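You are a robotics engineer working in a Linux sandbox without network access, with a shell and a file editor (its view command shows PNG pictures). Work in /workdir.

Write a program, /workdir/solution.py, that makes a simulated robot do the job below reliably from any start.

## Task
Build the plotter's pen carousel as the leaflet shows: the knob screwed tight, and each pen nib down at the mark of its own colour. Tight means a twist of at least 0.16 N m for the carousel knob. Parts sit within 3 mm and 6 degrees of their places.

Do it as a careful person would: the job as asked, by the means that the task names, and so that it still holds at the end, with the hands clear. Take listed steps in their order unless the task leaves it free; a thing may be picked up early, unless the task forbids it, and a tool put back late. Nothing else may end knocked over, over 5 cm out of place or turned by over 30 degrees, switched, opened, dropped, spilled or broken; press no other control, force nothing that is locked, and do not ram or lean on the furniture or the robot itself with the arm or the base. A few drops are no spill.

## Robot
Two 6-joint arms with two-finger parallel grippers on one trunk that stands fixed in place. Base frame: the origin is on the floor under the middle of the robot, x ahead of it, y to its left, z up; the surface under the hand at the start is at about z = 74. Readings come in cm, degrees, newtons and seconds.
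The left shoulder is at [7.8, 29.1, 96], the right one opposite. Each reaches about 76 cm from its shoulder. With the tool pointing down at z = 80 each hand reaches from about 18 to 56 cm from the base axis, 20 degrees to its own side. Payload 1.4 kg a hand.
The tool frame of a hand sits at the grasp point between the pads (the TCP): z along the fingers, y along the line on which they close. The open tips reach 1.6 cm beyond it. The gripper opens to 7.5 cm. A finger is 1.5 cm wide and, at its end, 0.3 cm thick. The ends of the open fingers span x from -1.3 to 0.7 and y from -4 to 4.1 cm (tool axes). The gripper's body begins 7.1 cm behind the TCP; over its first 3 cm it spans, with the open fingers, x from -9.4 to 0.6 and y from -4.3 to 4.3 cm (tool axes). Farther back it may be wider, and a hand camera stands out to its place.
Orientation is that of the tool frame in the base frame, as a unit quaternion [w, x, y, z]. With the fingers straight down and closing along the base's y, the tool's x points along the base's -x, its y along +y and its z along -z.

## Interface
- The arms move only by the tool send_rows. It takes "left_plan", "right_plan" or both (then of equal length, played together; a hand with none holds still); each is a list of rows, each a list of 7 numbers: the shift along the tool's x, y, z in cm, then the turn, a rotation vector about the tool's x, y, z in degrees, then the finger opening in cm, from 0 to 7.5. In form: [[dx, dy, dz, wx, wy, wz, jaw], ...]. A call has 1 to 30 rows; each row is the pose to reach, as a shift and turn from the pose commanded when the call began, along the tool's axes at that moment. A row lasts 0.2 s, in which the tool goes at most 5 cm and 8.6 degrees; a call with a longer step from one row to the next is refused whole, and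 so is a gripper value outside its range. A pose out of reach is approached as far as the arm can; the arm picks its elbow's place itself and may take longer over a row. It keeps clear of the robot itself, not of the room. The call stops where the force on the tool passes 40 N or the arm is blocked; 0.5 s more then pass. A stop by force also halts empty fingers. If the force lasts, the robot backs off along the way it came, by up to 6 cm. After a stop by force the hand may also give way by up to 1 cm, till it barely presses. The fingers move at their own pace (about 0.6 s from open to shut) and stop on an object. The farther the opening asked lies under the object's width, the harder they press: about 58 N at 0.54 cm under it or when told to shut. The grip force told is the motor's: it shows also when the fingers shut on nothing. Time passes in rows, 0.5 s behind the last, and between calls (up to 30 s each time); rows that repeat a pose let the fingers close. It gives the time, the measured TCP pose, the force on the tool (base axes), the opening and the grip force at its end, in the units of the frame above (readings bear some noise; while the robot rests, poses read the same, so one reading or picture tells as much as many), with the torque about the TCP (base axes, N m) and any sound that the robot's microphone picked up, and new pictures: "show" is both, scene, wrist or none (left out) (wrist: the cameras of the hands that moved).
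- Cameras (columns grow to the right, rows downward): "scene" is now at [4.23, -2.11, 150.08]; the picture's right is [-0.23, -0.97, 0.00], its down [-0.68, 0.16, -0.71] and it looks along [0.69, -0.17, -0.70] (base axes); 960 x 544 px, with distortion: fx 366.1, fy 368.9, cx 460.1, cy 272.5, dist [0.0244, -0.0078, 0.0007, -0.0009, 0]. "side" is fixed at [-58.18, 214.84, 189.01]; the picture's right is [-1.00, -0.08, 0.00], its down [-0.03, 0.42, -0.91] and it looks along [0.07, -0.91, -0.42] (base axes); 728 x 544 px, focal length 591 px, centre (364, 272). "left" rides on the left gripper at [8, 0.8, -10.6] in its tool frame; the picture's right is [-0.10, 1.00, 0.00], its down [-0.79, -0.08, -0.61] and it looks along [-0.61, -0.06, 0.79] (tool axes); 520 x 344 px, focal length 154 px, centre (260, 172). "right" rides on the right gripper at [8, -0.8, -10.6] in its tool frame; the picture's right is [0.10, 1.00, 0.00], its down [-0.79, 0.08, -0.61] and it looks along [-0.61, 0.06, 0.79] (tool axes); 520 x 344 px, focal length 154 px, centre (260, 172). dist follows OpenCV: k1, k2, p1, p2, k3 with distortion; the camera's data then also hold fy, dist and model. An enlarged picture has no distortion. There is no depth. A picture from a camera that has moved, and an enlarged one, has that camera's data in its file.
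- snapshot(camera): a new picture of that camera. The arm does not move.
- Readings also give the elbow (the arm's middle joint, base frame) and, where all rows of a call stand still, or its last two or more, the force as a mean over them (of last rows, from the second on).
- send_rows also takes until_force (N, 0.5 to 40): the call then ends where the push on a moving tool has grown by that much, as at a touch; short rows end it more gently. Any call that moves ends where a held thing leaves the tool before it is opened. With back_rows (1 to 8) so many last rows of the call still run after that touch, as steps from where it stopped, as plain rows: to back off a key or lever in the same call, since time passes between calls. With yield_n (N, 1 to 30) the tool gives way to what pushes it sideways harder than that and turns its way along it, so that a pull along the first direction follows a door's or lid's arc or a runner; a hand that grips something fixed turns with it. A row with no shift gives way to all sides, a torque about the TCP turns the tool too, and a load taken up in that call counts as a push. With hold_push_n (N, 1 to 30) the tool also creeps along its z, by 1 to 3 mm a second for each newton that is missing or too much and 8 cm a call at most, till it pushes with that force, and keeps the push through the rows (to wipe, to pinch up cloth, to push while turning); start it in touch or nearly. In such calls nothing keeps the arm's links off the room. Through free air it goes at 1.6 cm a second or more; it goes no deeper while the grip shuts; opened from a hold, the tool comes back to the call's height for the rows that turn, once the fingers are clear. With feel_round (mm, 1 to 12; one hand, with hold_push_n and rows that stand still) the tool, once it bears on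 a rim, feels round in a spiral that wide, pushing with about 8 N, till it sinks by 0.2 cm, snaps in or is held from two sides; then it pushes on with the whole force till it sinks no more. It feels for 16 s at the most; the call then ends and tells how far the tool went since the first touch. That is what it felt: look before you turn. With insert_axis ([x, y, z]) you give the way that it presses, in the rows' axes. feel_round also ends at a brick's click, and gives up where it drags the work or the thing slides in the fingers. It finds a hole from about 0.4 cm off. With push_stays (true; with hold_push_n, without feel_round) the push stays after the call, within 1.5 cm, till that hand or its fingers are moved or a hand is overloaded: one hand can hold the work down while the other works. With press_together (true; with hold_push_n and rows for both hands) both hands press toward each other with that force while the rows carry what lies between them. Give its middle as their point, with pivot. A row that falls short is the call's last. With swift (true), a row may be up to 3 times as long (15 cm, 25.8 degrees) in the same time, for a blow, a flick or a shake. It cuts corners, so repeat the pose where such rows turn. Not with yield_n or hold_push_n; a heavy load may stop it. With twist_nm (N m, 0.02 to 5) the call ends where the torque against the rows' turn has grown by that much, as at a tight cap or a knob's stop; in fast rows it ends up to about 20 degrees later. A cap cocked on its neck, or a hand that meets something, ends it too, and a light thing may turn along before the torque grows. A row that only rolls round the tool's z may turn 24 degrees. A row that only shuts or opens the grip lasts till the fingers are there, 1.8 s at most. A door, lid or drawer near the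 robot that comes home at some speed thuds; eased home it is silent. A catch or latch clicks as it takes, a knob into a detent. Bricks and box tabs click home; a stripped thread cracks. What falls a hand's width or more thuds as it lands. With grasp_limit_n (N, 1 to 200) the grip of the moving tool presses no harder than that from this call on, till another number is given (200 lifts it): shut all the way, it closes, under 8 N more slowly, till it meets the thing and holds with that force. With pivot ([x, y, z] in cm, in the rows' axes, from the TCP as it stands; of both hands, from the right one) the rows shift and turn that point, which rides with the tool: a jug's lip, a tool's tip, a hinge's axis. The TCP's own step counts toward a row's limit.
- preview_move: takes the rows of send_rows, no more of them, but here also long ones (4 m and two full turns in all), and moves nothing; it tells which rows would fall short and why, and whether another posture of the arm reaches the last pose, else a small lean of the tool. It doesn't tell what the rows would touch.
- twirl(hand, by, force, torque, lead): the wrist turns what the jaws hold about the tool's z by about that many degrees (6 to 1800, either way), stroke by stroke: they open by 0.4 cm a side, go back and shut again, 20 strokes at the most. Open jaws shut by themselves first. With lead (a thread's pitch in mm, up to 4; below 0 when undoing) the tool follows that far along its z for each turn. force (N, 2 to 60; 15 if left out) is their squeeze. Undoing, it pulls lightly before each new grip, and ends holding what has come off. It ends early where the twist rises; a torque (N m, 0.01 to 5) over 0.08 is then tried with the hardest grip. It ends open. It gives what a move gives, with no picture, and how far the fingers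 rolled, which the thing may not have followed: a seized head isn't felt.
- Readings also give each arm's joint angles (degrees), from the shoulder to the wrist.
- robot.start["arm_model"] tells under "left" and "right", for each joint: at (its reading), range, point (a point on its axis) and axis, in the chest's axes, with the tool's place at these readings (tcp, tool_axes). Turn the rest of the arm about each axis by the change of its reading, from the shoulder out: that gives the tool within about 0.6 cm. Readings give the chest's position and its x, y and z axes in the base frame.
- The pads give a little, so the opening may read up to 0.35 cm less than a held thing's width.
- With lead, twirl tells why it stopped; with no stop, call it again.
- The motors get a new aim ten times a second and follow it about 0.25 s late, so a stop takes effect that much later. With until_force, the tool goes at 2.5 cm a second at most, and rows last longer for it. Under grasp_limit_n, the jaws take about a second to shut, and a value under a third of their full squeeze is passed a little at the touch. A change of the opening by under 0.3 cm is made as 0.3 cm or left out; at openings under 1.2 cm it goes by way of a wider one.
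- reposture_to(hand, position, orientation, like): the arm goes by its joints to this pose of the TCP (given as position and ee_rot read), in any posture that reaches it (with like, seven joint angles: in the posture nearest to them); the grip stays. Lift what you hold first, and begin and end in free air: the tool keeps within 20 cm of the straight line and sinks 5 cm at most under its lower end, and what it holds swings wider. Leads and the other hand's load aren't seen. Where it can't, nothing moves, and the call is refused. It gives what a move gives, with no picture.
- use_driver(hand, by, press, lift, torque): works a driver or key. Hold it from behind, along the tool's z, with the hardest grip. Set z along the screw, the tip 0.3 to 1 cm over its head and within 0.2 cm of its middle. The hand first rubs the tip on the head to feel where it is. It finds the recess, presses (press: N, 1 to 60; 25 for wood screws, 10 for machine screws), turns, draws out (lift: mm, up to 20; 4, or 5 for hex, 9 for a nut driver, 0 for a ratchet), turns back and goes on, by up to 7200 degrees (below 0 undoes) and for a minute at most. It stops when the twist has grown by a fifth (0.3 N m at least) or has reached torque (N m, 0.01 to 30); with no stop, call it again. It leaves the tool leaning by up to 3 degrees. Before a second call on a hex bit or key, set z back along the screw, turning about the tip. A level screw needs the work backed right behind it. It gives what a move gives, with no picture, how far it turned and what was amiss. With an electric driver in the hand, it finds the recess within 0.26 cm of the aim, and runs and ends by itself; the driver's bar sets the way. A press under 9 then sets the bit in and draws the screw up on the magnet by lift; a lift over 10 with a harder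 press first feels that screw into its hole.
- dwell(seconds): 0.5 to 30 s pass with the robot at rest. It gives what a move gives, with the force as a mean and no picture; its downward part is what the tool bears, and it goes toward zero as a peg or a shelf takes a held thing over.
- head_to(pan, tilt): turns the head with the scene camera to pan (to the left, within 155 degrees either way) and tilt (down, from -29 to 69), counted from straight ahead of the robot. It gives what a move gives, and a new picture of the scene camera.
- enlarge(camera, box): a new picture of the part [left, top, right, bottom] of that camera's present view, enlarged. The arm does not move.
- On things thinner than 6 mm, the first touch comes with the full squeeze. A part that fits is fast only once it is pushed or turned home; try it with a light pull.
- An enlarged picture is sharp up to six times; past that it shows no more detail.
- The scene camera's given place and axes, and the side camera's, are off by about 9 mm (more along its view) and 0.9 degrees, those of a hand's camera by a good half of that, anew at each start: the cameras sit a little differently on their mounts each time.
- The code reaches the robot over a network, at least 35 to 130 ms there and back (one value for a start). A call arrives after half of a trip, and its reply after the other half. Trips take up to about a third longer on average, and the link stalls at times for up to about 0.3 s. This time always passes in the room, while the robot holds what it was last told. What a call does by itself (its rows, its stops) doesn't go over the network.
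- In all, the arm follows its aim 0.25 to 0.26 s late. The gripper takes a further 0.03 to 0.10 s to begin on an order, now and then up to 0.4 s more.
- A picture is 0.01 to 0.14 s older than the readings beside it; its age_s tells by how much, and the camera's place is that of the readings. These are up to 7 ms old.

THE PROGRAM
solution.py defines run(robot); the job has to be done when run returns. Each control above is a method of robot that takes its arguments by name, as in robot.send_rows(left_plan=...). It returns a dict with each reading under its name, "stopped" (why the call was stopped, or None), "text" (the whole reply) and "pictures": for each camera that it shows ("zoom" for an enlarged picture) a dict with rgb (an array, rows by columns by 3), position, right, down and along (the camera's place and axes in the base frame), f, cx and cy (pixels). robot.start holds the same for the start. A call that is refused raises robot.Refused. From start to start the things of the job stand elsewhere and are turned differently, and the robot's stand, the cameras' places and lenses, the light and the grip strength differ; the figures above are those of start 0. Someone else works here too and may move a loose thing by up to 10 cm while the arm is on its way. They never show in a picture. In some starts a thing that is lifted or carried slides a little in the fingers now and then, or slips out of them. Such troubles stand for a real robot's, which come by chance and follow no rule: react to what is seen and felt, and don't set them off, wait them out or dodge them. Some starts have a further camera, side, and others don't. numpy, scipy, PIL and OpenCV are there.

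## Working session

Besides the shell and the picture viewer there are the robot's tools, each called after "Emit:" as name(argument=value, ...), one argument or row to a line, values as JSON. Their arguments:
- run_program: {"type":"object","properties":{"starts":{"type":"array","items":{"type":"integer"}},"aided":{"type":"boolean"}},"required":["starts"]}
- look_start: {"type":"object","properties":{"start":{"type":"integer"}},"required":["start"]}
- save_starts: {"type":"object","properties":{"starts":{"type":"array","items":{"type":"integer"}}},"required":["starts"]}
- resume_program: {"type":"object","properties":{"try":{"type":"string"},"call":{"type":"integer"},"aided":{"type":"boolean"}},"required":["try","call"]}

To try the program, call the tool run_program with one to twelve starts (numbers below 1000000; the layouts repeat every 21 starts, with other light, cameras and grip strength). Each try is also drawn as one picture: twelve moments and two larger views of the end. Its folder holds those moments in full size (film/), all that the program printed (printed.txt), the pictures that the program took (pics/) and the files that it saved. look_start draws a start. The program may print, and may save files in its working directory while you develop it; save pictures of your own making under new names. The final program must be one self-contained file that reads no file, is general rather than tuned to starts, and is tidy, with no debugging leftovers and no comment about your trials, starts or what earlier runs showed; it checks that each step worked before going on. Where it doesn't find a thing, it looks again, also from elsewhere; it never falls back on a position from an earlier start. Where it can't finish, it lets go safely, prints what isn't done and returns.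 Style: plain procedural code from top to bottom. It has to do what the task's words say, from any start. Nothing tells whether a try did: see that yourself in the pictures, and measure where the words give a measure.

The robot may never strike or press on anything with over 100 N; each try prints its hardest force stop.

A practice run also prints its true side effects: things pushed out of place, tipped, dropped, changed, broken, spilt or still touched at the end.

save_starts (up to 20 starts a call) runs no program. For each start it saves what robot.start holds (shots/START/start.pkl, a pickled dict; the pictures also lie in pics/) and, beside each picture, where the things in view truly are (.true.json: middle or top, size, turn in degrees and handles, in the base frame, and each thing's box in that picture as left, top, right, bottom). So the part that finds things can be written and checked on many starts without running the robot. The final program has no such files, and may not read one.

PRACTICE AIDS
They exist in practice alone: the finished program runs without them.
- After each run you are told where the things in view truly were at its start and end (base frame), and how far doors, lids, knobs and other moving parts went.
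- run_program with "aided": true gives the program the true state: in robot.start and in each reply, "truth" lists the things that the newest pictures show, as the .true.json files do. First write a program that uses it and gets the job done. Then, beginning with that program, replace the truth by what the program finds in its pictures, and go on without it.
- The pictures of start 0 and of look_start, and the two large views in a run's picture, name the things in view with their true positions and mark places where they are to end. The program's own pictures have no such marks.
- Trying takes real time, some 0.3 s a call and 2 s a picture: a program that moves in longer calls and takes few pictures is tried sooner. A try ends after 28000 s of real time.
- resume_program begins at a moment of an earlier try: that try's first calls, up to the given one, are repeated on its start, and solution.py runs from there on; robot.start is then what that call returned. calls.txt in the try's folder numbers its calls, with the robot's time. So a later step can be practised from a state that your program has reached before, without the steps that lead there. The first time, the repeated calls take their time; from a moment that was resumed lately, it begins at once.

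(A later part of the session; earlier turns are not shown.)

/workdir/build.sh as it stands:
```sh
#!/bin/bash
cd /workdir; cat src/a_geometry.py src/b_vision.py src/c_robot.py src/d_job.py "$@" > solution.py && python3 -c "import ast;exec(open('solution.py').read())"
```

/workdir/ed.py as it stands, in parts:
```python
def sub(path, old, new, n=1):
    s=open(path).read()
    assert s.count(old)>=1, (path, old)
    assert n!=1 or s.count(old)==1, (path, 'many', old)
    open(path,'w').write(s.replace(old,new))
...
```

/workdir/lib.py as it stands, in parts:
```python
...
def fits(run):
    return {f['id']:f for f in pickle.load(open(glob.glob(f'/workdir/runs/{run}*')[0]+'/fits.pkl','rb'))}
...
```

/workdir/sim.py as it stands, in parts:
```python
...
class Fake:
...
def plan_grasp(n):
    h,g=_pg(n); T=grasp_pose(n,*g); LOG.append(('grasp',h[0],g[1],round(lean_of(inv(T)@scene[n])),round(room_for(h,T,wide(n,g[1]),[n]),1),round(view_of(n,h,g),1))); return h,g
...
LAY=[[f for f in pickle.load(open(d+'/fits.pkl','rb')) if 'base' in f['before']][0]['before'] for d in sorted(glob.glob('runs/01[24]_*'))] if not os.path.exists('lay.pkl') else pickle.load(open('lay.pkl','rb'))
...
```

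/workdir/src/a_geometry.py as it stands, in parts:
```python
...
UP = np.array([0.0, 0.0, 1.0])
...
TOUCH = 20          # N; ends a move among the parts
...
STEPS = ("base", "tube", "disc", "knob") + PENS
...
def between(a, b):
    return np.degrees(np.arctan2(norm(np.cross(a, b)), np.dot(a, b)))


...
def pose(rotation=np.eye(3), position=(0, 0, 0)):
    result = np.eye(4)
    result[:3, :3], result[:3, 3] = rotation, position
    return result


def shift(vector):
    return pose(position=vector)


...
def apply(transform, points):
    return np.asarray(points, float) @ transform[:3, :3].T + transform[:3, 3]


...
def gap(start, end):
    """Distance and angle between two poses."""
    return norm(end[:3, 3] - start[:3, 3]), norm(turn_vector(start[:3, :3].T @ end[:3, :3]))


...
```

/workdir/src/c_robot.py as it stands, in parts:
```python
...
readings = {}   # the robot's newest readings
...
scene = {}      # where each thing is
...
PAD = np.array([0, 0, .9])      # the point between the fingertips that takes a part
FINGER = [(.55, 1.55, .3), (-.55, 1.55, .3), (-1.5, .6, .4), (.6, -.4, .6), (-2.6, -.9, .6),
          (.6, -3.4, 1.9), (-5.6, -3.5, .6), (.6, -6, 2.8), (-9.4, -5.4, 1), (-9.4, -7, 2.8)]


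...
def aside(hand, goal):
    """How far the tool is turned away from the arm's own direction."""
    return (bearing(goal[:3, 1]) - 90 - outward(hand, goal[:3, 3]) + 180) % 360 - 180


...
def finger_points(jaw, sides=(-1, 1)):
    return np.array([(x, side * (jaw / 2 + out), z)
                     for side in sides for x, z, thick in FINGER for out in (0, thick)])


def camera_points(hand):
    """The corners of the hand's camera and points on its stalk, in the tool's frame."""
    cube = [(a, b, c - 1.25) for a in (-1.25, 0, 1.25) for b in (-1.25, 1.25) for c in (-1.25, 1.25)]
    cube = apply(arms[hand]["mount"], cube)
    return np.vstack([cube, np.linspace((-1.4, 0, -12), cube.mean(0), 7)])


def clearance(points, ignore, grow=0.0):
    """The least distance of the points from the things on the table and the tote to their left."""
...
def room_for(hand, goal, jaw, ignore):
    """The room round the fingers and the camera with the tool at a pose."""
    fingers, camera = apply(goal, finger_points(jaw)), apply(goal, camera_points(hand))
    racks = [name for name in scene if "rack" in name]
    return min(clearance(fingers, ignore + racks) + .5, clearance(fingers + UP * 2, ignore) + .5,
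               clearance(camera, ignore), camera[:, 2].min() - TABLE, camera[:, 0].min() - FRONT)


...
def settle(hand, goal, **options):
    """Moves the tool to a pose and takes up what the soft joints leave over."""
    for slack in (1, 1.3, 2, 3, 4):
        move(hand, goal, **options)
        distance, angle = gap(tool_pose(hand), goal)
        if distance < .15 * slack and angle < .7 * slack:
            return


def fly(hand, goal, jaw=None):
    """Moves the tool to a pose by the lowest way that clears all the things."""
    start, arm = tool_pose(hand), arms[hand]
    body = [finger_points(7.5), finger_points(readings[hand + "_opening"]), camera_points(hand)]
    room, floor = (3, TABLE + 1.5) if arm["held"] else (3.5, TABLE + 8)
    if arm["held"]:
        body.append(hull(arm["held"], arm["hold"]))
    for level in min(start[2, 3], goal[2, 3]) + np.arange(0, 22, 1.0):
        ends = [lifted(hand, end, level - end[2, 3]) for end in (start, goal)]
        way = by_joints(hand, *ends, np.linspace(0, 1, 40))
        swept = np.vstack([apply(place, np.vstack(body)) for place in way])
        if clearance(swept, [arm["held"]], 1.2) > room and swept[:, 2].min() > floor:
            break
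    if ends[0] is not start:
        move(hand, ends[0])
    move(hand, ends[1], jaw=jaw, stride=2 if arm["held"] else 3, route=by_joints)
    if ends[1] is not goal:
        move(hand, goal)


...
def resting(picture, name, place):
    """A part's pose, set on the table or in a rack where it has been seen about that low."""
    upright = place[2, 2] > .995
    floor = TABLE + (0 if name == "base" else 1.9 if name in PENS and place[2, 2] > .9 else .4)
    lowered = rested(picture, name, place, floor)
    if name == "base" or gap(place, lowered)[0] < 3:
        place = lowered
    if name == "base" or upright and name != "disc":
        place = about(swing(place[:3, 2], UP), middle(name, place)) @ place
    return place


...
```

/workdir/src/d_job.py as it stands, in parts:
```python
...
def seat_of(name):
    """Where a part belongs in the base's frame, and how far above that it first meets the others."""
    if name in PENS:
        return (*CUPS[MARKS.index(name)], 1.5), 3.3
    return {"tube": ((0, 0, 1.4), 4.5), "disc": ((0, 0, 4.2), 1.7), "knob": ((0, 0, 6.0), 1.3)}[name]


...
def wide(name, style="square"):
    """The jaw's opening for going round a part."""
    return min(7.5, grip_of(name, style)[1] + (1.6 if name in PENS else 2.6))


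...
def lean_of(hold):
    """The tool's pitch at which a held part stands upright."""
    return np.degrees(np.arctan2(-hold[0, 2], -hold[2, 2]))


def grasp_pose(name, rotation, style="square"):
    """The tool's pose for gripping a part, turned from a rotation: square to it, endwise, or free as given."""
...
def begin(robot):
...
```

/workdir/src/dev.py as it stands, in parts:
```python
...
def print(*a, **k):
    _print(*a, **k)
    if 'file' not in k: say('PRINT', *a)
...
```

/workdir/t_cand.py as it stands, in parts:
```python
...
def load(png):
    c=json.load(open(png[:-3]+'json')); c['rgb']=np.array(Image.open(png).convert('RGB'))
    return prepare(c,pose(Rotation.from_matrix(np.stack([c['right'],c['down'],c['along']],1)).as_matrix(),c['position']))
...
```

```bash
cd /workdir && for d in runs/020_* runs/023_*; do echo -n "$(basename $d) "; grep -m1 ' L[0-9]* base 0\.[5-9]' $d/log.txt | sed -E 's/.*at \[([^]]*)\].*/\1/' ; done | awk '{printf "%s:%.1f ", substr($1,10), $4-77.65}'; echo; W=200 ./lg 021_start10 '#50[5-9] ' 42 | grep -v TEXT; diff runs/021_start10/solution.py runs/023_start37/solution.py | head -120
```

```text
21:0.5 22:0.3 23:-1.2 24:-0.6 25:1.5 26:-0.1 27:-0.1 28:-0.3 29:-1.9 30:-0.5 31:1.1 32:-1.7 33:-1.2 34:-0.0 35:0.5 36:0.3 37:-1.4 38:-1.3 39:-3.2 40:1.3 41:-1.5 43:-0.2 52:-0.0 55:-0.8 
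 #505 1015s r [37.4 -23.1 80.9] n3 d[0.03 -0.06 -3.28] err[0.15 0.01 0.18] 0.2 F [-0. 0. 1.] Tz 0.0 jaw 2.83 0 {'until_force': 20} 
 #506 1016s r [37.2 -23.2 80.7] n2 d[-0.15 -0.01 -0.18] err[-0.1 -0.05 -0.07] 0.3 F [1. 1. 0.] Tz 0.04 jaw 2.83 0 {'until_force': 20} 
 L188 orange 0.57 g1 at [35.34 -24.83 76.79] moved [0.12 -0.02 -0.2] [0.7 -0.9 -0.1] tilt 95.1 y115.0 t94
 L189 orange 0.60 polished at [35.34 -24.82 76.75] moved [0.12 -0.01 -0.24] [-1.9 -3.7 0.2] tilt 94.6 y115.0 t94
 #508 1018s r [37.4 -23.1 80.6] n2 d[0.23 0.04 -0.27] err[-0.01 -0.01 0.16] 0.1 F [-1. -0. 1.] Tz -0.01 jaw 2.83 0 
 #509 1019s r [37.4 -23.1 80.3] n2 d[0.01 0.01 -0.16] err[-0.01 -0.01 -0.11] 0.1 F [1. -0. 0.] Tz -0.01 jaw 2.83 0 
 #510 1021s r [37.4 -23. 77.8] n3 d[0.01 0.01 -2.49] err[-0.04 0.08 0.02] 0.2 F [-2. -0. 0.] Tz -0.03 jaw 2.83 0 {'until_force': 20} 
 #511 1023s r [37.4 -23. 77.7] n3 d[0. 0. 0.] err[0.03 0. -0.1] 0.3 F [-2. -1. 0.] Tz 0.02 jaw 1.12 24 {'grasp_limit_n': 30} 
 #512 1024s r [37.5 -23. 79.7] n4 d[0. 0. 2.] err[0.06 -0. -0.06] 0.4 F [1. 1. -1.] Tz 0.0 jaw 1.12 25 
 L190 orange 0.58 g3 at [35.37 -24.69 78.56] moved [0.02 0.06 -0.12] [0.1 -0.1 -0.5] tilt 94.1 y116.0 t94
 -> grip point [-0.19 0.01 1.31] lean 70.1 side -0.4
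stage right
set_down right
 #514 1028s r [36.9 -23.4 79.2] n4 d[-0.47 -0.32 -0.57] err[-0.07 -0.01 0.07] 0.5 F [-0. -0. 1.] Tz -0.04 jaw 1.12 24 
 #515 1029s r [37. -23.4 78.2] n2 d[0.07 0.01 -1.07] err[0.04 0.01 0.08] 0.1 F [1. 0. -1.] Tz 0.02 jaw 1.12 25 
 L191 orange 0.62 g3 at [35.05 -25. 76.88] moved [0. -0.01 0.] [-0. 0. 0.] tilt 90.0 y130.0 t89
 #517 1031s r [37. -23.4 77.6] n2 d[-0.04 0. -1.08] err[0.01 -0.1 0.51] 0.3 F [1. 1. 7.] Tz -0.07 jaw 1.11 31 {'until_force': 20} 
 #518 1032s r [37. -23.4 77.4] n2 d[-0.01 0.1 -0.51] err[-0.01 -0.07 0.32] 0.8 F [3. 3. 12.] Tz 0.02 jaw 1.11 31 {'until_force': 20} 
 #519 1033s r [37. -23.4 77.4] n2 d[0.01 0.07 -0.32] err[-0.03 -0.08 0.27] 0.6 F [4. 3. 16.] Tz -0.02 jaw 1.11 30 {'until_force': 20} 
 #520 1034s r [36.7 -23.6 77.6] n8 d[0.03 0.08 -2.07] err[-0.32 -0.27 2.26] 1.9 F [1. 1. 3.] Tz -0.03 jaw 1.11 31 {'until_force': 8} stopped in row 4 (right hand): the force on the tool changed by as 
let_go right
 #521 1036s r [36.8 -23.6 77.5] n3 d[0. 0. 0.] err[0.1 0.05 -0.07] 0.2 F [-1. -0. 3.] Tz 0.0 jaw 2.42 0 
 #522 1037s r [36.9 -23.5 80.6] n4 d[-0. 0. 3.5] err[0.08 0.05 -0.35] 0.4 F [0. 0. -1.] Tz 0.01 jaw 2.42 0 
take orange
plan_grasp orange
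 -> right square pitch 25 heading 39 outward 12 lean 65 room 4.7
 #523 1040s r [36.7 -23.5 84.6] n3 d[0. -0. 4.] err[-0.16 0. -0.04] 0.1 F [1. 0. 0.] Tz 0.01 jaw 2.42 0 
 #524 1042s r [37.1 -23.3 84.8] n4 d[0.38 0.24 0.04] err[0.04 0. 0.15] 0.4 F [-1. -1. 1.] Tz -0.03 jaw 7.47 0 
 #525 1043s r [37. -23.3 81.9] n3 d[-0.04 -0. -2.95] err[-0.09 -0.04 0.05] 0.3 F [-0. -1. 2.] Tz -0.03 jaw 7.47 0 
 L192 orange 0.59 g7 at [34.5 -24.88 76.79] moved [-0.5 0.12 1.99] [-2.8 3.4 0.3] tilt 94.6 y122.0 t94
 #527 1045s r [36.7 -23.3 80.6] n2 d[-0.42 0.16 -1.31] err[0.13 -0.16 0.02] 0.2 F [-2. -1. -0.] Tz -0.01 jaw 4.49 0 {'until_force': 20} 
 #528 1046s r [36.6 -23.1 80.5] n2 d[-0.13 0.16 -0.02] err[-0.01 0.03 -0.08] 0.1 F [-1. 0. -0.] Tz 0.05 jaw 2.98 0 {'until_force': 20} 
 L193 orange 0.62 g1 at [34.54 -24.89 76.8] moved [0.04 -0.01 0.] [-0.2 0.3 -0.1] tilt 94.9 y122.0 t94
 L194 orange 0.64 polished at [34.54 -24.89 76.78] moved [0.04 -0. -0.01] [-3. -2.4 0.2] tilt 94.6 y122.0 t94
 #530 1048s r [36.8 -23. 80.4] n2 d[0.05 -0.04 -0.14] err[0.13 0.14 0.07] 0.2 F [-1. -1. 0.] Tz 0.04 jaw 2.68 0 
 #531 1049s r [36.5 -23.2 80.3] n2 d[-0.13 -0.14 -0.07] err[-0.15 -0.05 -0.06] 0.2 F [2. 1. -0.] Tz 0.01 jaw 2.68 0 
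 #532 1050s r [36.6 -23.1 77.8] n3 d[0.15 0.05 -2.54] err[-0.04 0.03 -0.] 0.4 F [-1. -1. -0.] Tz -0.01 jaw 2.68 0 {'until_force': 20} 
 #533 1052s r [36.6 -23.2 77.8] n3 d[0. 0. 0.] err[0. -0.01 0.01] 0.0 F [-1. 0. 0.] Tz 0.0 jaw 1.12 25 {'grasp_limit_n': 30} 
 #534 1054s r [36.7 -23.1 79.6] n4 d[0. 0. 2.] err[0.11 0.03 -0.19] 0.2 F [0. -1. -1.] Tz -0.04 jaw 1.12 26 
 L195 orange 0.60 g3 at [34.47 -24.94 78.49] moved [-0.15 -0.12 -0.1] [0.1 -0.1 0.1] tilt 94.4 y127.0 t94
 -> grip point [-0.03 0.01 1.38] lean 69.8 side 0.2
137c137
<     hull = []
---
>     outline = []
143c143
<         hull += [(x + a, y + b, z) for a, b in rim for z in (low, high)]
---
>         outline += [(x + a, y + b, z) for a, b in rim for z in (low, high)]
146c146
<             "hull": np.array(hull), "middle": np.array([0, 0, solids[:, 5].max() / 2]),
---
>             "hull": np.array(outline), "middle": np.array([0, 0, solids[:, 5].max() / 2]),
587c587
< FRONT = 14.5                    # of the bar that carries the arms
---
> FRONT = 16.5                    # of the bar that carries the arms
801c801,802
<         swept = np.vstack([apply(place, np.vstack(body)) for place in by_joints(hand, *ends, np.linspace(0, 1, 40))])
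---
>         way = by_joints(hand, *ends, np.linspace(0, 1, 40))
>         swept = np.vstack([apply(place, np.vstack(body)) for place in way])
1114c1115
<     return abs(lean) < 3.5 if name == "knob" else -25 < lean < (42 if name == "tube" else 68)
---
>     return abs(lean) < 3.5 if name == "knob" else -25 < lean < (42 if name == "tube" else 74)
1271c1272,1273
<                 merit = 20 * min(room_for(hand, goal, arm["width"] + 1.3, [name]), 1.5) - .02 * abs(aside(hand, goal))
---
>                 room = room_for(hand, goal, arm["width"] + 1.3, [name])
>                 merit = 20 * min(room, 1.5) - .02 * abs(aside(hand, goal))
1276c1278
<                     merit += (30 * can_lift(hand, again, 5) + 10 * min(room_for(hand, again, 5, [name]), 3)
---
>                     merit += (30 * can_lift(hand, again, 8) + 10 * min(room_for(hand, again, 5, [name]), 3)
1435a1438
>     scene[name] = rise(-misfit(name)[1]) @ scene[name]
1628,1662d1630
< DROP_NAMES = ("black","orange","green","pink","purple")
< 
< # ---- practice only: let parts fall on purpose, to exercise the recovery
< import random
< DROPS = {n: 1 for n in DROP_NAMES}
< _glide5 = glide
< def glide(hand, goal, jaw=None, stride=2.5, route=straight, **options):
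<     name = arms[hand]['held']
<     if not (name and DROPS.get(name) and route is by_joints and gap(tool_pose(hand), goal)[0] > 9):
<         return _glide5(hand, goal, jaw, stride, route, **options)
<     DROPS[name] -= 1
<     rng = random.Random(f"{name}{state['robot'].start['left_position']}{state['robot'].start['pictures']['scene']['position']}")
<     path = paced(hand, goal, stride, route)
<     k = int(np.argmin([abs(gap(path[0], p)[0] / gap(path[0], path[-1])[0] - s) for s in [rng.uniform(0, 1)] for p in path]))
<     say('DROP', name, 'at', path[k][:3, 3], f'{k}/{len(path)}')
<     if k > 22: _glide5(hand, path[k - 10], route=route); path, k = path[k - 9:], 9
<     path = (path + [path[-1]] * 4)[:k + 4]; o = read_pose(hand)
<     rows = [[*s[:3, 3].tolist(), *turn_vector(s[:3, :3]).tolist(), 0.0 if i < k - 1 else min(7.5, arms[hand]['width'] + 2)] for i, p in enumerate(path) for s in [inv(o) @ as_read(hand, p)]]
<     call('send_rows', **{hand + '_plan': rows}); set_jaw(hand, 0)
<     return 'DROPPED'
< _do5 = do_step
< def do_step(name, lost=False):
<     try: _do5(name, lost)
<     except RuntimeError as e:
<         print('GAVE UP', e)
<         for hand in HANDS: clear_away(hand); arms[hand]['held'] = None
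<         if name not in PENS: raise
<         DEV.setdefault('gave', []).append(name)
< _chk5 = check_pens
< def check_pens(): return [n for n in _chk5() if n not in DEV.get('gave', [])]
< TRIES = 4
< _print5 = print
< def print(*a, **k):
<     say('PRINT', *a)
<     if 'GAVE' in str(a[0]): _print(*a)
```

```bash
cd /workdir && grep -nE ' L1(7[0-9]|8[0-9]|9[0-2]) |sag|DROP' runs/021_start10/log.txt | sed -E 's/  */ /g' | awk -F: '$1>700' | head -40 | cut -c1-190
```

```text
702: L185 orange 0.55 g3 at [ 35.06 -25.07 76.93] moved [-0.03 -0.03 0.08] [-0.2 0.3 -0.1] tilt 94.1 true [35.1, -24.3, 75.9] y116.0 t93
716: L186 orange 0.56 g7 at [ 35.4 -24.7 77.01] moved [0.4 0.3 2.17] [-1.5 1.7 -0.4] tilt 96.0 true [35.0, -24.3, 74.8] y115.0 t94
721: L187 orange 0.56 g7 at [ 35.22 -24.81 76.99] moved [-0.18 -0.11 -0.03] [-0.2 0.2 -0. ] tilt 96.2 true [35.0, -24.3, 74.8] y115.0 t94
724: L188 orange 0.57 g1 at [ 35.34 -24.83 76.79] moved [ 0.12 -0.02 -0.2 ] [ 0.7 -0.9 -0.1] tilt 95.1 true [35.0, -24.3, 74.8] y115.0 t94
725: L189 orange 0.60 polished at [ 35.34 -24.82 76.75] moved [ 0.12 -0.01 -0.24] [-1.9 -3.7 0.2] tilt 94.6 true [35.0, -24.3, 74.8] y115.0 t94
731: L190 orange 0.58 g3 at [ 35.37 -24.69 78.56] moved [ 0.02 0.06 -0.12] [ 0.1 -0.1 -0.5] tilt 94.1 true [34.9, -24.1, 76.7] y116.0 t94
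737: L191 orange 0.62 g3 at [ 35.05 -25. 76.88] moved [ 0. -0.01 0. ] [-0. 0. 0.] tilt 90.0 true [34.7, -24.4, 75.2] y130.0 t89
752: L192 orange 0.59 g7 at [ 34.5 -24.88 76.79] moved [-0.5 0.12 1.99] [-2.8 3.4 0.3] tilt 94.6 true [34.2, -24.4, 74.9] y122.0 t94
859: -> sag -0.45 head [-1.02 0.41] twist [-2.38 -3.89 1.51]
864: -> sag -0.61 head [-1.02 0.41] twist [-1.36 -4.99 -0.33]
1056: -> sag -0.47 head [-1. 0.4] twist [-2.35 -3.91 1.69]
1061: -> sag -0.58 head [-1. 0.4] twist [-1.37 -5.02 -0.32]
1106: -> sag -1.63 head [-1.03 -1.01] twist [ 0.8 -4.28 -2.62]
1154: -> sag -0.38 head [-2.26 -0.86] twist [-3.37 -3.53 0.62]
1194:DROP green at [43.79 8.11 91.79] 2/10
1197:PRINT green pen: the left hand did not get there: DROPPED; looking again
1212: -> sag -0.5 head [-0.86 0.5 ] twist [-2.45 -3.84 1.81]
1218: -> sag -0.6 head [-0.86 0.5 ] twist [-1.53 -5.09 -0.22]
1270: -> sag -0.37 head [-1.27 -0.83] twist [-1.71 -4.04 1.46]
1310:DROP pink at [ 42.69 -20.01 92.28] 9/21
1314:PRINT pink pen: the right hand did not get there: DROPPED; looking again
1327: -> sag -0.5 head [-1. 0.44] twist [-2.07 -3.82 1.45]
1333: -> sag -0.6 head [-1. 0.44] twist [-1.59 -4.79 -0.58]
1449: -> sag -1.76 head [-1. 0.44] twist [-2.18 -5.09 -0.15]
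1489:DROP purple at [45.72 19.09 91.83] 1/16
1493:PRINT purple pen: the left hand did not get there: DROPPED; looking again
1508: -> sag -0.49 head [-0.87 0.48] twist [-2.08 -4.04 1.62]
1514: -> sag -0.59 head [-0.87 0.48] twist [-1.36 -4.74 -0.3 ]
1561: -> sag -0.35 head [-1.17 -1.31] twist [-2.12 -4.14 1.43]
1587: -> sag -0.61 head [-1.17 -1.31] twist [-1.35 -5.03 -0.53]
```

```bash
cd /workdir && cat t_seat.py | head -50; cat ed.py; head -c 2500 sim.py
```

```text
import sys; sys.argv=['x']
exec(open('sim.py').read().split("if __name__")[0])
R=Fake(); begin(R)
for lean in (64,20):
  for yaw in (-48,-140,-68):
    row=[]
    for name in PENS:
        begin(R); scene.update(LAY[0]); scene['base']=pose(spin(yaw),(35,-6,74))
        for n in STEPS[1:STEPS.index(name)]: scene[n]=scene['base']@shift(seat_of(n)[0]); seated.append(n)
        s=f"{name[:3]}{(yaw+mark_angle(name))%360:4.0f}"
        for h in HANDS:
            T=pose(pointing(0,lean)); hold=inv(pose(T[:3,:3],np.array([0,0,5.6])-T[:3,:3]@PAD))
            arms[h].update(held=name,hold=hold,width=1.2); LOG.clear(); plan_seat(h); arms[h]['held']=None
            s+=' '+h[0]+(f"{LOG[0][2]:4d} {LOG[0][4]:.1f} {LOG[0][5]:.2f}" if LOG else '  ---------- ')
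        row.append(s)
    print(lean,yaw); print('\n'.join(' | '.join(row[i:i+4]) for i in (0,4)))
def sub(path, old, new, n=1):
    s=open(path).read()
    assert s.count(old)>=1, (path, old)
    assert n!=1 or s.count(old)==1, (path, 'many', old)
    open(path,'w').write(s.replace(old,new))
def span(path,a,b,new):
    s=open(path).read(); i=s.index(a); j=s.index(b,i) if b else len(s); open(path,'w').write(s[:i]+new+s[j:])
A,B,C,D='src/a_geometry.py','src/b_vision.py','src/c_robot.py','src/d_job.py'
# kinematic stand-in for the robot: tests planning of recoveries offline
import sys,pickle,glob,random,collections,os
os.environ['OMP_NUM_THREADS']=os.environ['OPENBLAS_NUM_THREADS']='1'
import kin
exec(''.join(open(f'src/{f}.py').read() for f in('a_geometry','b_vision','c_robot','d_job')))
np.set_printoptions(precision=1,suppress=True,linewidth=200)
START=pickle.load(open('shots/0/start.pkl','rb')); LOG=[]
class Fake:
    class Refused(Exception): pass
    start=START
    def send_rows(s,**a):
        h='left' if 'left_plan' in a else 'right'; o=read_pose(h); last=o; arm=arms[h]
        for r in a[h+'_plan']:
            T=o@pose(turn(r[3:6]),r[:3]); d,an=gap(last,T)
            if d>5 or an>8.6: raise s.Refused(f'step {d:.1f} {an:.1f}')
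            q,slack=kin.ik(h,T[:3,3],T[:3,:3]); w=apply(T,WRIST)
            if not kin.ok(h,T[:3,3],T[:3,:3],0,0): LOG.append(('IK',sys._getframe(3).f_code.co_name,q.round(),round(slack,1))); return {'stopped':'ik'}
            if norm(w[:2])<20: LOG.append(('TRUNK',w.round()))
            jaw=max(r[6],arm['width'] if arm['held'] or r[6]==0 else 0)
            pts=np.vstack([apply(T,finger_points(jaw)),apply(T,camera_points(h))])
            ign=[s.name]+(list(seated) if s.name=='base' else [])
            c=clearance(pts,ign+['left rack','right rack']); c2=min(distance_to(k,scene[k],pts+UP*.9).min() for k in('left rack','right rack'))
            if min(c,c2)<=0 or pts[:,2].min()<TABLE-.9: LOG.append(('HIT',[f.function for f in __import__('inspect').stack()[3:6]],T[:3,3].round(1),round(c,1),round(c2,1),round(pts[:,2].min()-TABLE,1)))
            last=T
        x,y,z,w=Rotation.from_matrix(last[:3,:3]).as_quat()
        return {h+'_position':last[:3,3],h+'_ee_rot':[w,x,y,z],h+'_opening':jaw,'stopped':None}
def sight_base(h,r): pass
def sight_part(h,n,r): pass
def free_spot(wish,radius,ignore):
    patch=np.array([(*polar(s*radius,a),0) for s in(.3,.7,1) for a in range(0,360,15)])
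    for step in sorted(((x,y) for x in range(-6,9) for y in range(-14,15)),key=lambda s:np.hypot(*s)):
        spot=np.array([*np.add(wish,step),TABLE])
        if clearance(spot+patch,ignore)>1: return spot
def rest(n,R,xy):
    P=pose(R); P=shift([*(xy-middle(n,P)[:2]),0])@P; h=hull(n,P); z=TABLE
    for k in('left rack','right rack'):
        if distance_to(k,scene[k],np.array([[*xy,TABLE]]))[0]==0: z+=.8
    return rise(z-h[:,2].min())@P
LIE={'tube':90,'knob':66}
_stage=stage
def stage(h):
    n=arms[h]['held']; _stage(h); P=scene[n]; t=betw
```

```bash
cd /workdir && cat > fix8.py <<'E'
from ed import *
sub(C,'''FINGER = [(.55, 1.55, .3), (-.55, 1.55, .3), (-1.5, .6, .4), (.6, -.4, .6), (-2.6, -.9, .6),
          (.6, -3.4, 1.9), (-5.6, -3.5, .6), (.6, -6, 2.8), (-9.4, -5.4, 1), (-9.4, -7, 2.8)]
''','''# Points on a finger's outline (x, z, thickness) and on the gripper's body, in the tool's frame.
FINGER = [(.55, 1.55, .3), (-.55, 1.55, .3), (-1.5, .6, .4), (.6, -.4, .6), (-2.6, -.9, .6), (-4.1, -2.2, .6),
          (.6, -3.4, 1.9), (-5.6, -3.5, .6), (-7.5, -4.5, .8), (.6, -6, 2.8), (-9.4, -5.4, 1), (-9.4, -7, 2.8)]
PALM = [(x, y, -7.1) for x in (-9.4, -7, -4.5, -2) for y in (-3, -1, 1, 3)]
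''')
sub(C,'''def camera_points(hand):''','''def gripper_points(jaw):
    return np.vstack([finger_points(jaw), PALM])


def camera_points(hand):''')
sub(C,'''    """The room round the fingers and the camera with the tool at a pose."""
    fingers, camera = apply(goal, finger_points(jaw)), apply(goal, camera_points(hand))''','''    """The room round the gripper and the camera with the tool at a pose."""
    gripper, camera = apply(goal, gripper_points(jaw)), apply(goal, camera_points(hand))''')
sub(C,"min(clearance(fingers, ignore + racks) + .5, clearance(fingers + UP * 2, ignore) + .5,","min(clearance(gripper, ignore + racks) + .5, clearance(gripper + UP * 2, ignore) + .5,")
sub(C,"body = [finger_points(7.5), finger_points(","body = [gripper_points(7.5), finger_points(")
sub(C,'''    """Moves the tool to a pose and takes up what the soft joints leave over."""''','''    """Moves the tool to a pose and takes up what the soft joints leave over, unless it bears on something."""''')
sub(C,'''        if distance < .15 * slack and angle < .7 * slack:
            return''','''        if distance < .15 * slack and angle < .7 * slack or readings[hand + "_wrist_force"][2] > TOUCH / 2:
            return''')
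sub(C,'''    """A part's pose, set on the table or in a rack where it has been seen about that low."""''','''    """A part's pose, set on the table or in a rack unless it has been seen well above that."""''')
sub(C,'''    if name == "base" or gap(place, lowered)[0] < 3:
        place = lowered''','''    if name == "base" or "left rack" not in scene or place[2, 3] - lowered[2, 3] < 2.4:
        place = lowered''')
E
python3 t_seat.py > /tmp/seat_before.txt; sed -n '/^if __name__/,$p' sim.py; cat > t_cmp.py <<'E'
import sys; sys.argv=['x']
exec(open('sim.py').read().split("if __name__")[0])
R=Fake(); out=[]
for i,L in (LAY.items() if isinstance(LAY,dict) else enumerate(LAY)):
    begin(R); scene.update(L); row=[]
    for name in STEPS:
        h,g=plan_grasp(name); T=grasp_pose(name,*g)
        row.append(f"{name[:3]}{h[0]}{round(lean_of(inv(T)@scene[name])) if name!='base' else round(between(T[:3,2],-UP))}/{round(aside(h,T))}/{room_for(h,T,wide(name,g[1]),[name]):.1f}")
        if name=='base': scene['base']=pose(scene['base'][:3,:3],(35,-6,74))
        else: scene[name]=scene['base']@shift(seat_of(name)[0])
    print(i,' '.join(row),flush=True)
E
time python3 t_cmp.py > /tmp/cmp_before.txt; python3 fix8.py; python3 t_seat.py > /tmp/seat_after.txt; python3 t_cmp.py > /tmp/cmp_after.txt; diff /tmp/seat_before.txt /tmp/seat_after.txt; diff /tmp/cmp_before.txt /tmp/cmp_after.txt; head -3 /tmp/cmp_after.txt
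```

```text
if __name__=='__main__':
    KINDS={'pens':PENS,'tube':('tube',),'knob':('knob',)}[sys.argv[1]]
    from multiprocessing import Pool
    out=Pool().map(case,range(int(sys.argv[2]),int(sys.argv[3])),1)
    for o in out:
        if o[1] or o[2] or any(len(g)>1 and g[4]<.3 for g in o[3]): print(*[str(x).replace('np.float64','').replace('array','')[:170] for x in o])
    print(len(out),'cases; errors',sum(bool(o[1]) for o in out),'hits',sum(bool(o[2]) for o in out),'stagings',collections.Counter(sum(len(g)==1 for g in o[3]) for o in out))
Still running in the background as job /tmp/bash_jobs.1000/845d4c2c55a5 (pid 9647).
real	7m54.865s
user	7m53.125s
sys	0m0.119s
```

```bash
cd /workdir && tail -n +8 /tmp/bash_jobs.1000/845d4c2c55a5/stdout | cut -c1-220; cat /tmp/bash_jobs.1000/845d4c2c55a5/stderr; nproc; grep -h "^clock" runs/023_*/log.txt
```

```text
0 basr20/-38/11.6 tubr30/-30/2.9 disl19/-12/2.5 knor15/0/3.2 redr20/6/2.3 blal20/6/2.2 yell20/0/2.5 orar20/18/2.3 blur20/0/4.0 grel20/0/4.0 pinr20/0/4.0 purl20/0/4.0
1 basr20/-28/11.6 tubr48/23/3.2 disl19/-6/2.2 knor25/42/2.5 redr20/0/2.4 blal20/0/2.3 yell20/0/2.6 orar20/0/2.2 blur20/0/4.0 grel20/0/4.0 pinr20/0/4.0 purl20/0/4.0
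2 basr20/-16/11.6 tubr20/5/4.5 disl25/0/1.7 knor118/9/2.8 redr20/0/2.2 blal20/12/2.3 yell20/0/2.5 orar20/12/2.2 blur20/0/4.0 grel20/0/4.0 pinr20/0/4.0 purl20/0/4.0

real	7m54.865s
user	7m53.125s
sys	0m0.119s
2
clock 964.6 real 1417 cpu 165
clock 995.9 real 1414 cpu 153
clock 887.9 real 1290 cpu 114
clock 976.1 real 1477 cpu 169
clock 1163.0 real 1563 cpu 167
clock 939.4 real 1343 cpu 126
clock 1189.0 real 1667 cpu 266
clock 915.1 real 1356 cpu 132
clock 1052.7 real 1531 cpu 209
clock 892.6 real 1258 cpu 113
clock 989.1 real 1444 cpu 157
clock 1055.0 real 1428 cpu 135
```

```bash
cd /workdir && cat > t37.py <<'E'
import sys; sys.argv=['x']
exec(open('sim.py').read().split("if __name__")[0])
R=Fake(); begin(R)
f=[p for p in pickle.load(open('runs/023_start37/fits.pkl','rb')) if p['id']==42][0]
scene.update(f['scene']); T=f['tools']['right']
old=grasp_pose('tube',T[:3,:3]); print('old grip room',room_for('right',old,6.2,['tube']))
h,g=plan_grasp('tube'); G=grasp_pose('tube',*g); print(h,g[1],G[:3,2],room_for(h,G,6.2,['tube']))
E
python3 t37.py; (time timeout 500 python3 sim.py tube 0 30) 2>&1 | tail -12 | cut -c1-260
```

```text
old grip room 0.8900295449332133
right square [ 0.1 -0.  -1. ] 2.572299610568695
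23 tube [ 56.2 -34.4] head 129 near 2.1  [] [('r', 'square', -43, (2.5), (1.0)), (13,), ('r', 'square', 20, (4.3), (1.0)), ('r', 0, 20, (7.3), (0.0))]
24 tube [ 54.2 -10.6] head 54 near 10.8  [] [('r', 'square', 105, (7.9), (1.0)), (90,), ('r', 'square', 60, (3.8), (1.0)), (10,), ('r', 'square', 20, (4.3), (1.0)), ('r', 0, 20, (7.3), (0.0))]
25 tube [ 64.8 -33.2] head 15 near 0.9  [] [('r', 'square', 120, (0.0), (0.9)), ('r', 'square', 120, (0.0), (0.9)), (90,), ('r', 'square', 60, (3.3), (1.0)), (10,), ('r', 'square', 20, (4.3), (1.0)), ('r', 0, 20, 
26 tube [ 50.6 -32.7] head -91 near 4.4  [] [('r', 'square', 105, (2.8), (1.0)), (90,), ('r', 'square', 60, (8.8), (1.0)), (10,), ('r', 'square', 20, (4.3), (1.0)), ('r', 0, 20, (7.3), (0.0))]
27 tube [ 47.3 -14.5] head 24 near 6.1  [] [('r', 'square', 85, (5.8), (1.0)), (90,), ('r', 'square', 60, (4.4), (1.0)), (10,), ('r', 'square', 20, (4.3), (1.0)), ('r', 0, 20, (7.3), (0.0))]
28 tube [ 46.6 -24.9] head -130 near 1.2  [] [('r', 'endwise', -45, (2.2), (1.0)), (90,), ('r', 'square', 60, (3.2), (1.0)), (10,), ('r', 'square', 20, (4.3), (1.0)), ('r', 0, 20, (7.3), (0.0))]
29 tube [ 51.8 -32.3] head -176 near 0.9  [] [('r', 'square', -70, (2.1), (0.5)), (90,), ('r', 'square', 60, (4.3), (1.0)), (10,), ('r', 'square', 20, (4.3), (1.0)), ('r', 0, 20, (7.3), (0.0))]
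30 cases; errors 0 hits 0 stagings Counter({2: 19, 1: 11})

real	3m34.801s
user	5m43.400s
sys	0m0.285s
```

```bash
cd /workdir && python3 - <<'E'
from ed import *
sub(C,"PALM = [(x, y, -7.1) for x in (-9.4, -7, -4.5, -2) for y in (-3, -1, 1, 3)]","PALM = [(x, y, -7.1) for x in np.linspace(-9.4, -2, 6) for y in np.linspace(-3, 3, 5)]")
E
python3 t37.py; python3 t_seat.py | diff - /tmp/seat_before.txt; ./build.sh && cp -r src old/src_v8 && cp solution.py old/final_v8.py && wc -l solution.py && md5sum solution.py && grep -nE "open\(|pickle|truth|DEV|say\(" solution.py; awk 'length>120' solution.py | wc -l
```

```text
old grip room 0.5
right square [ 0.1 -0.  -1. ] 2.572299610568695
1557 solution.py
1e412da3fa2a7919c1e196bd9000c3e4  solution.py
0
```

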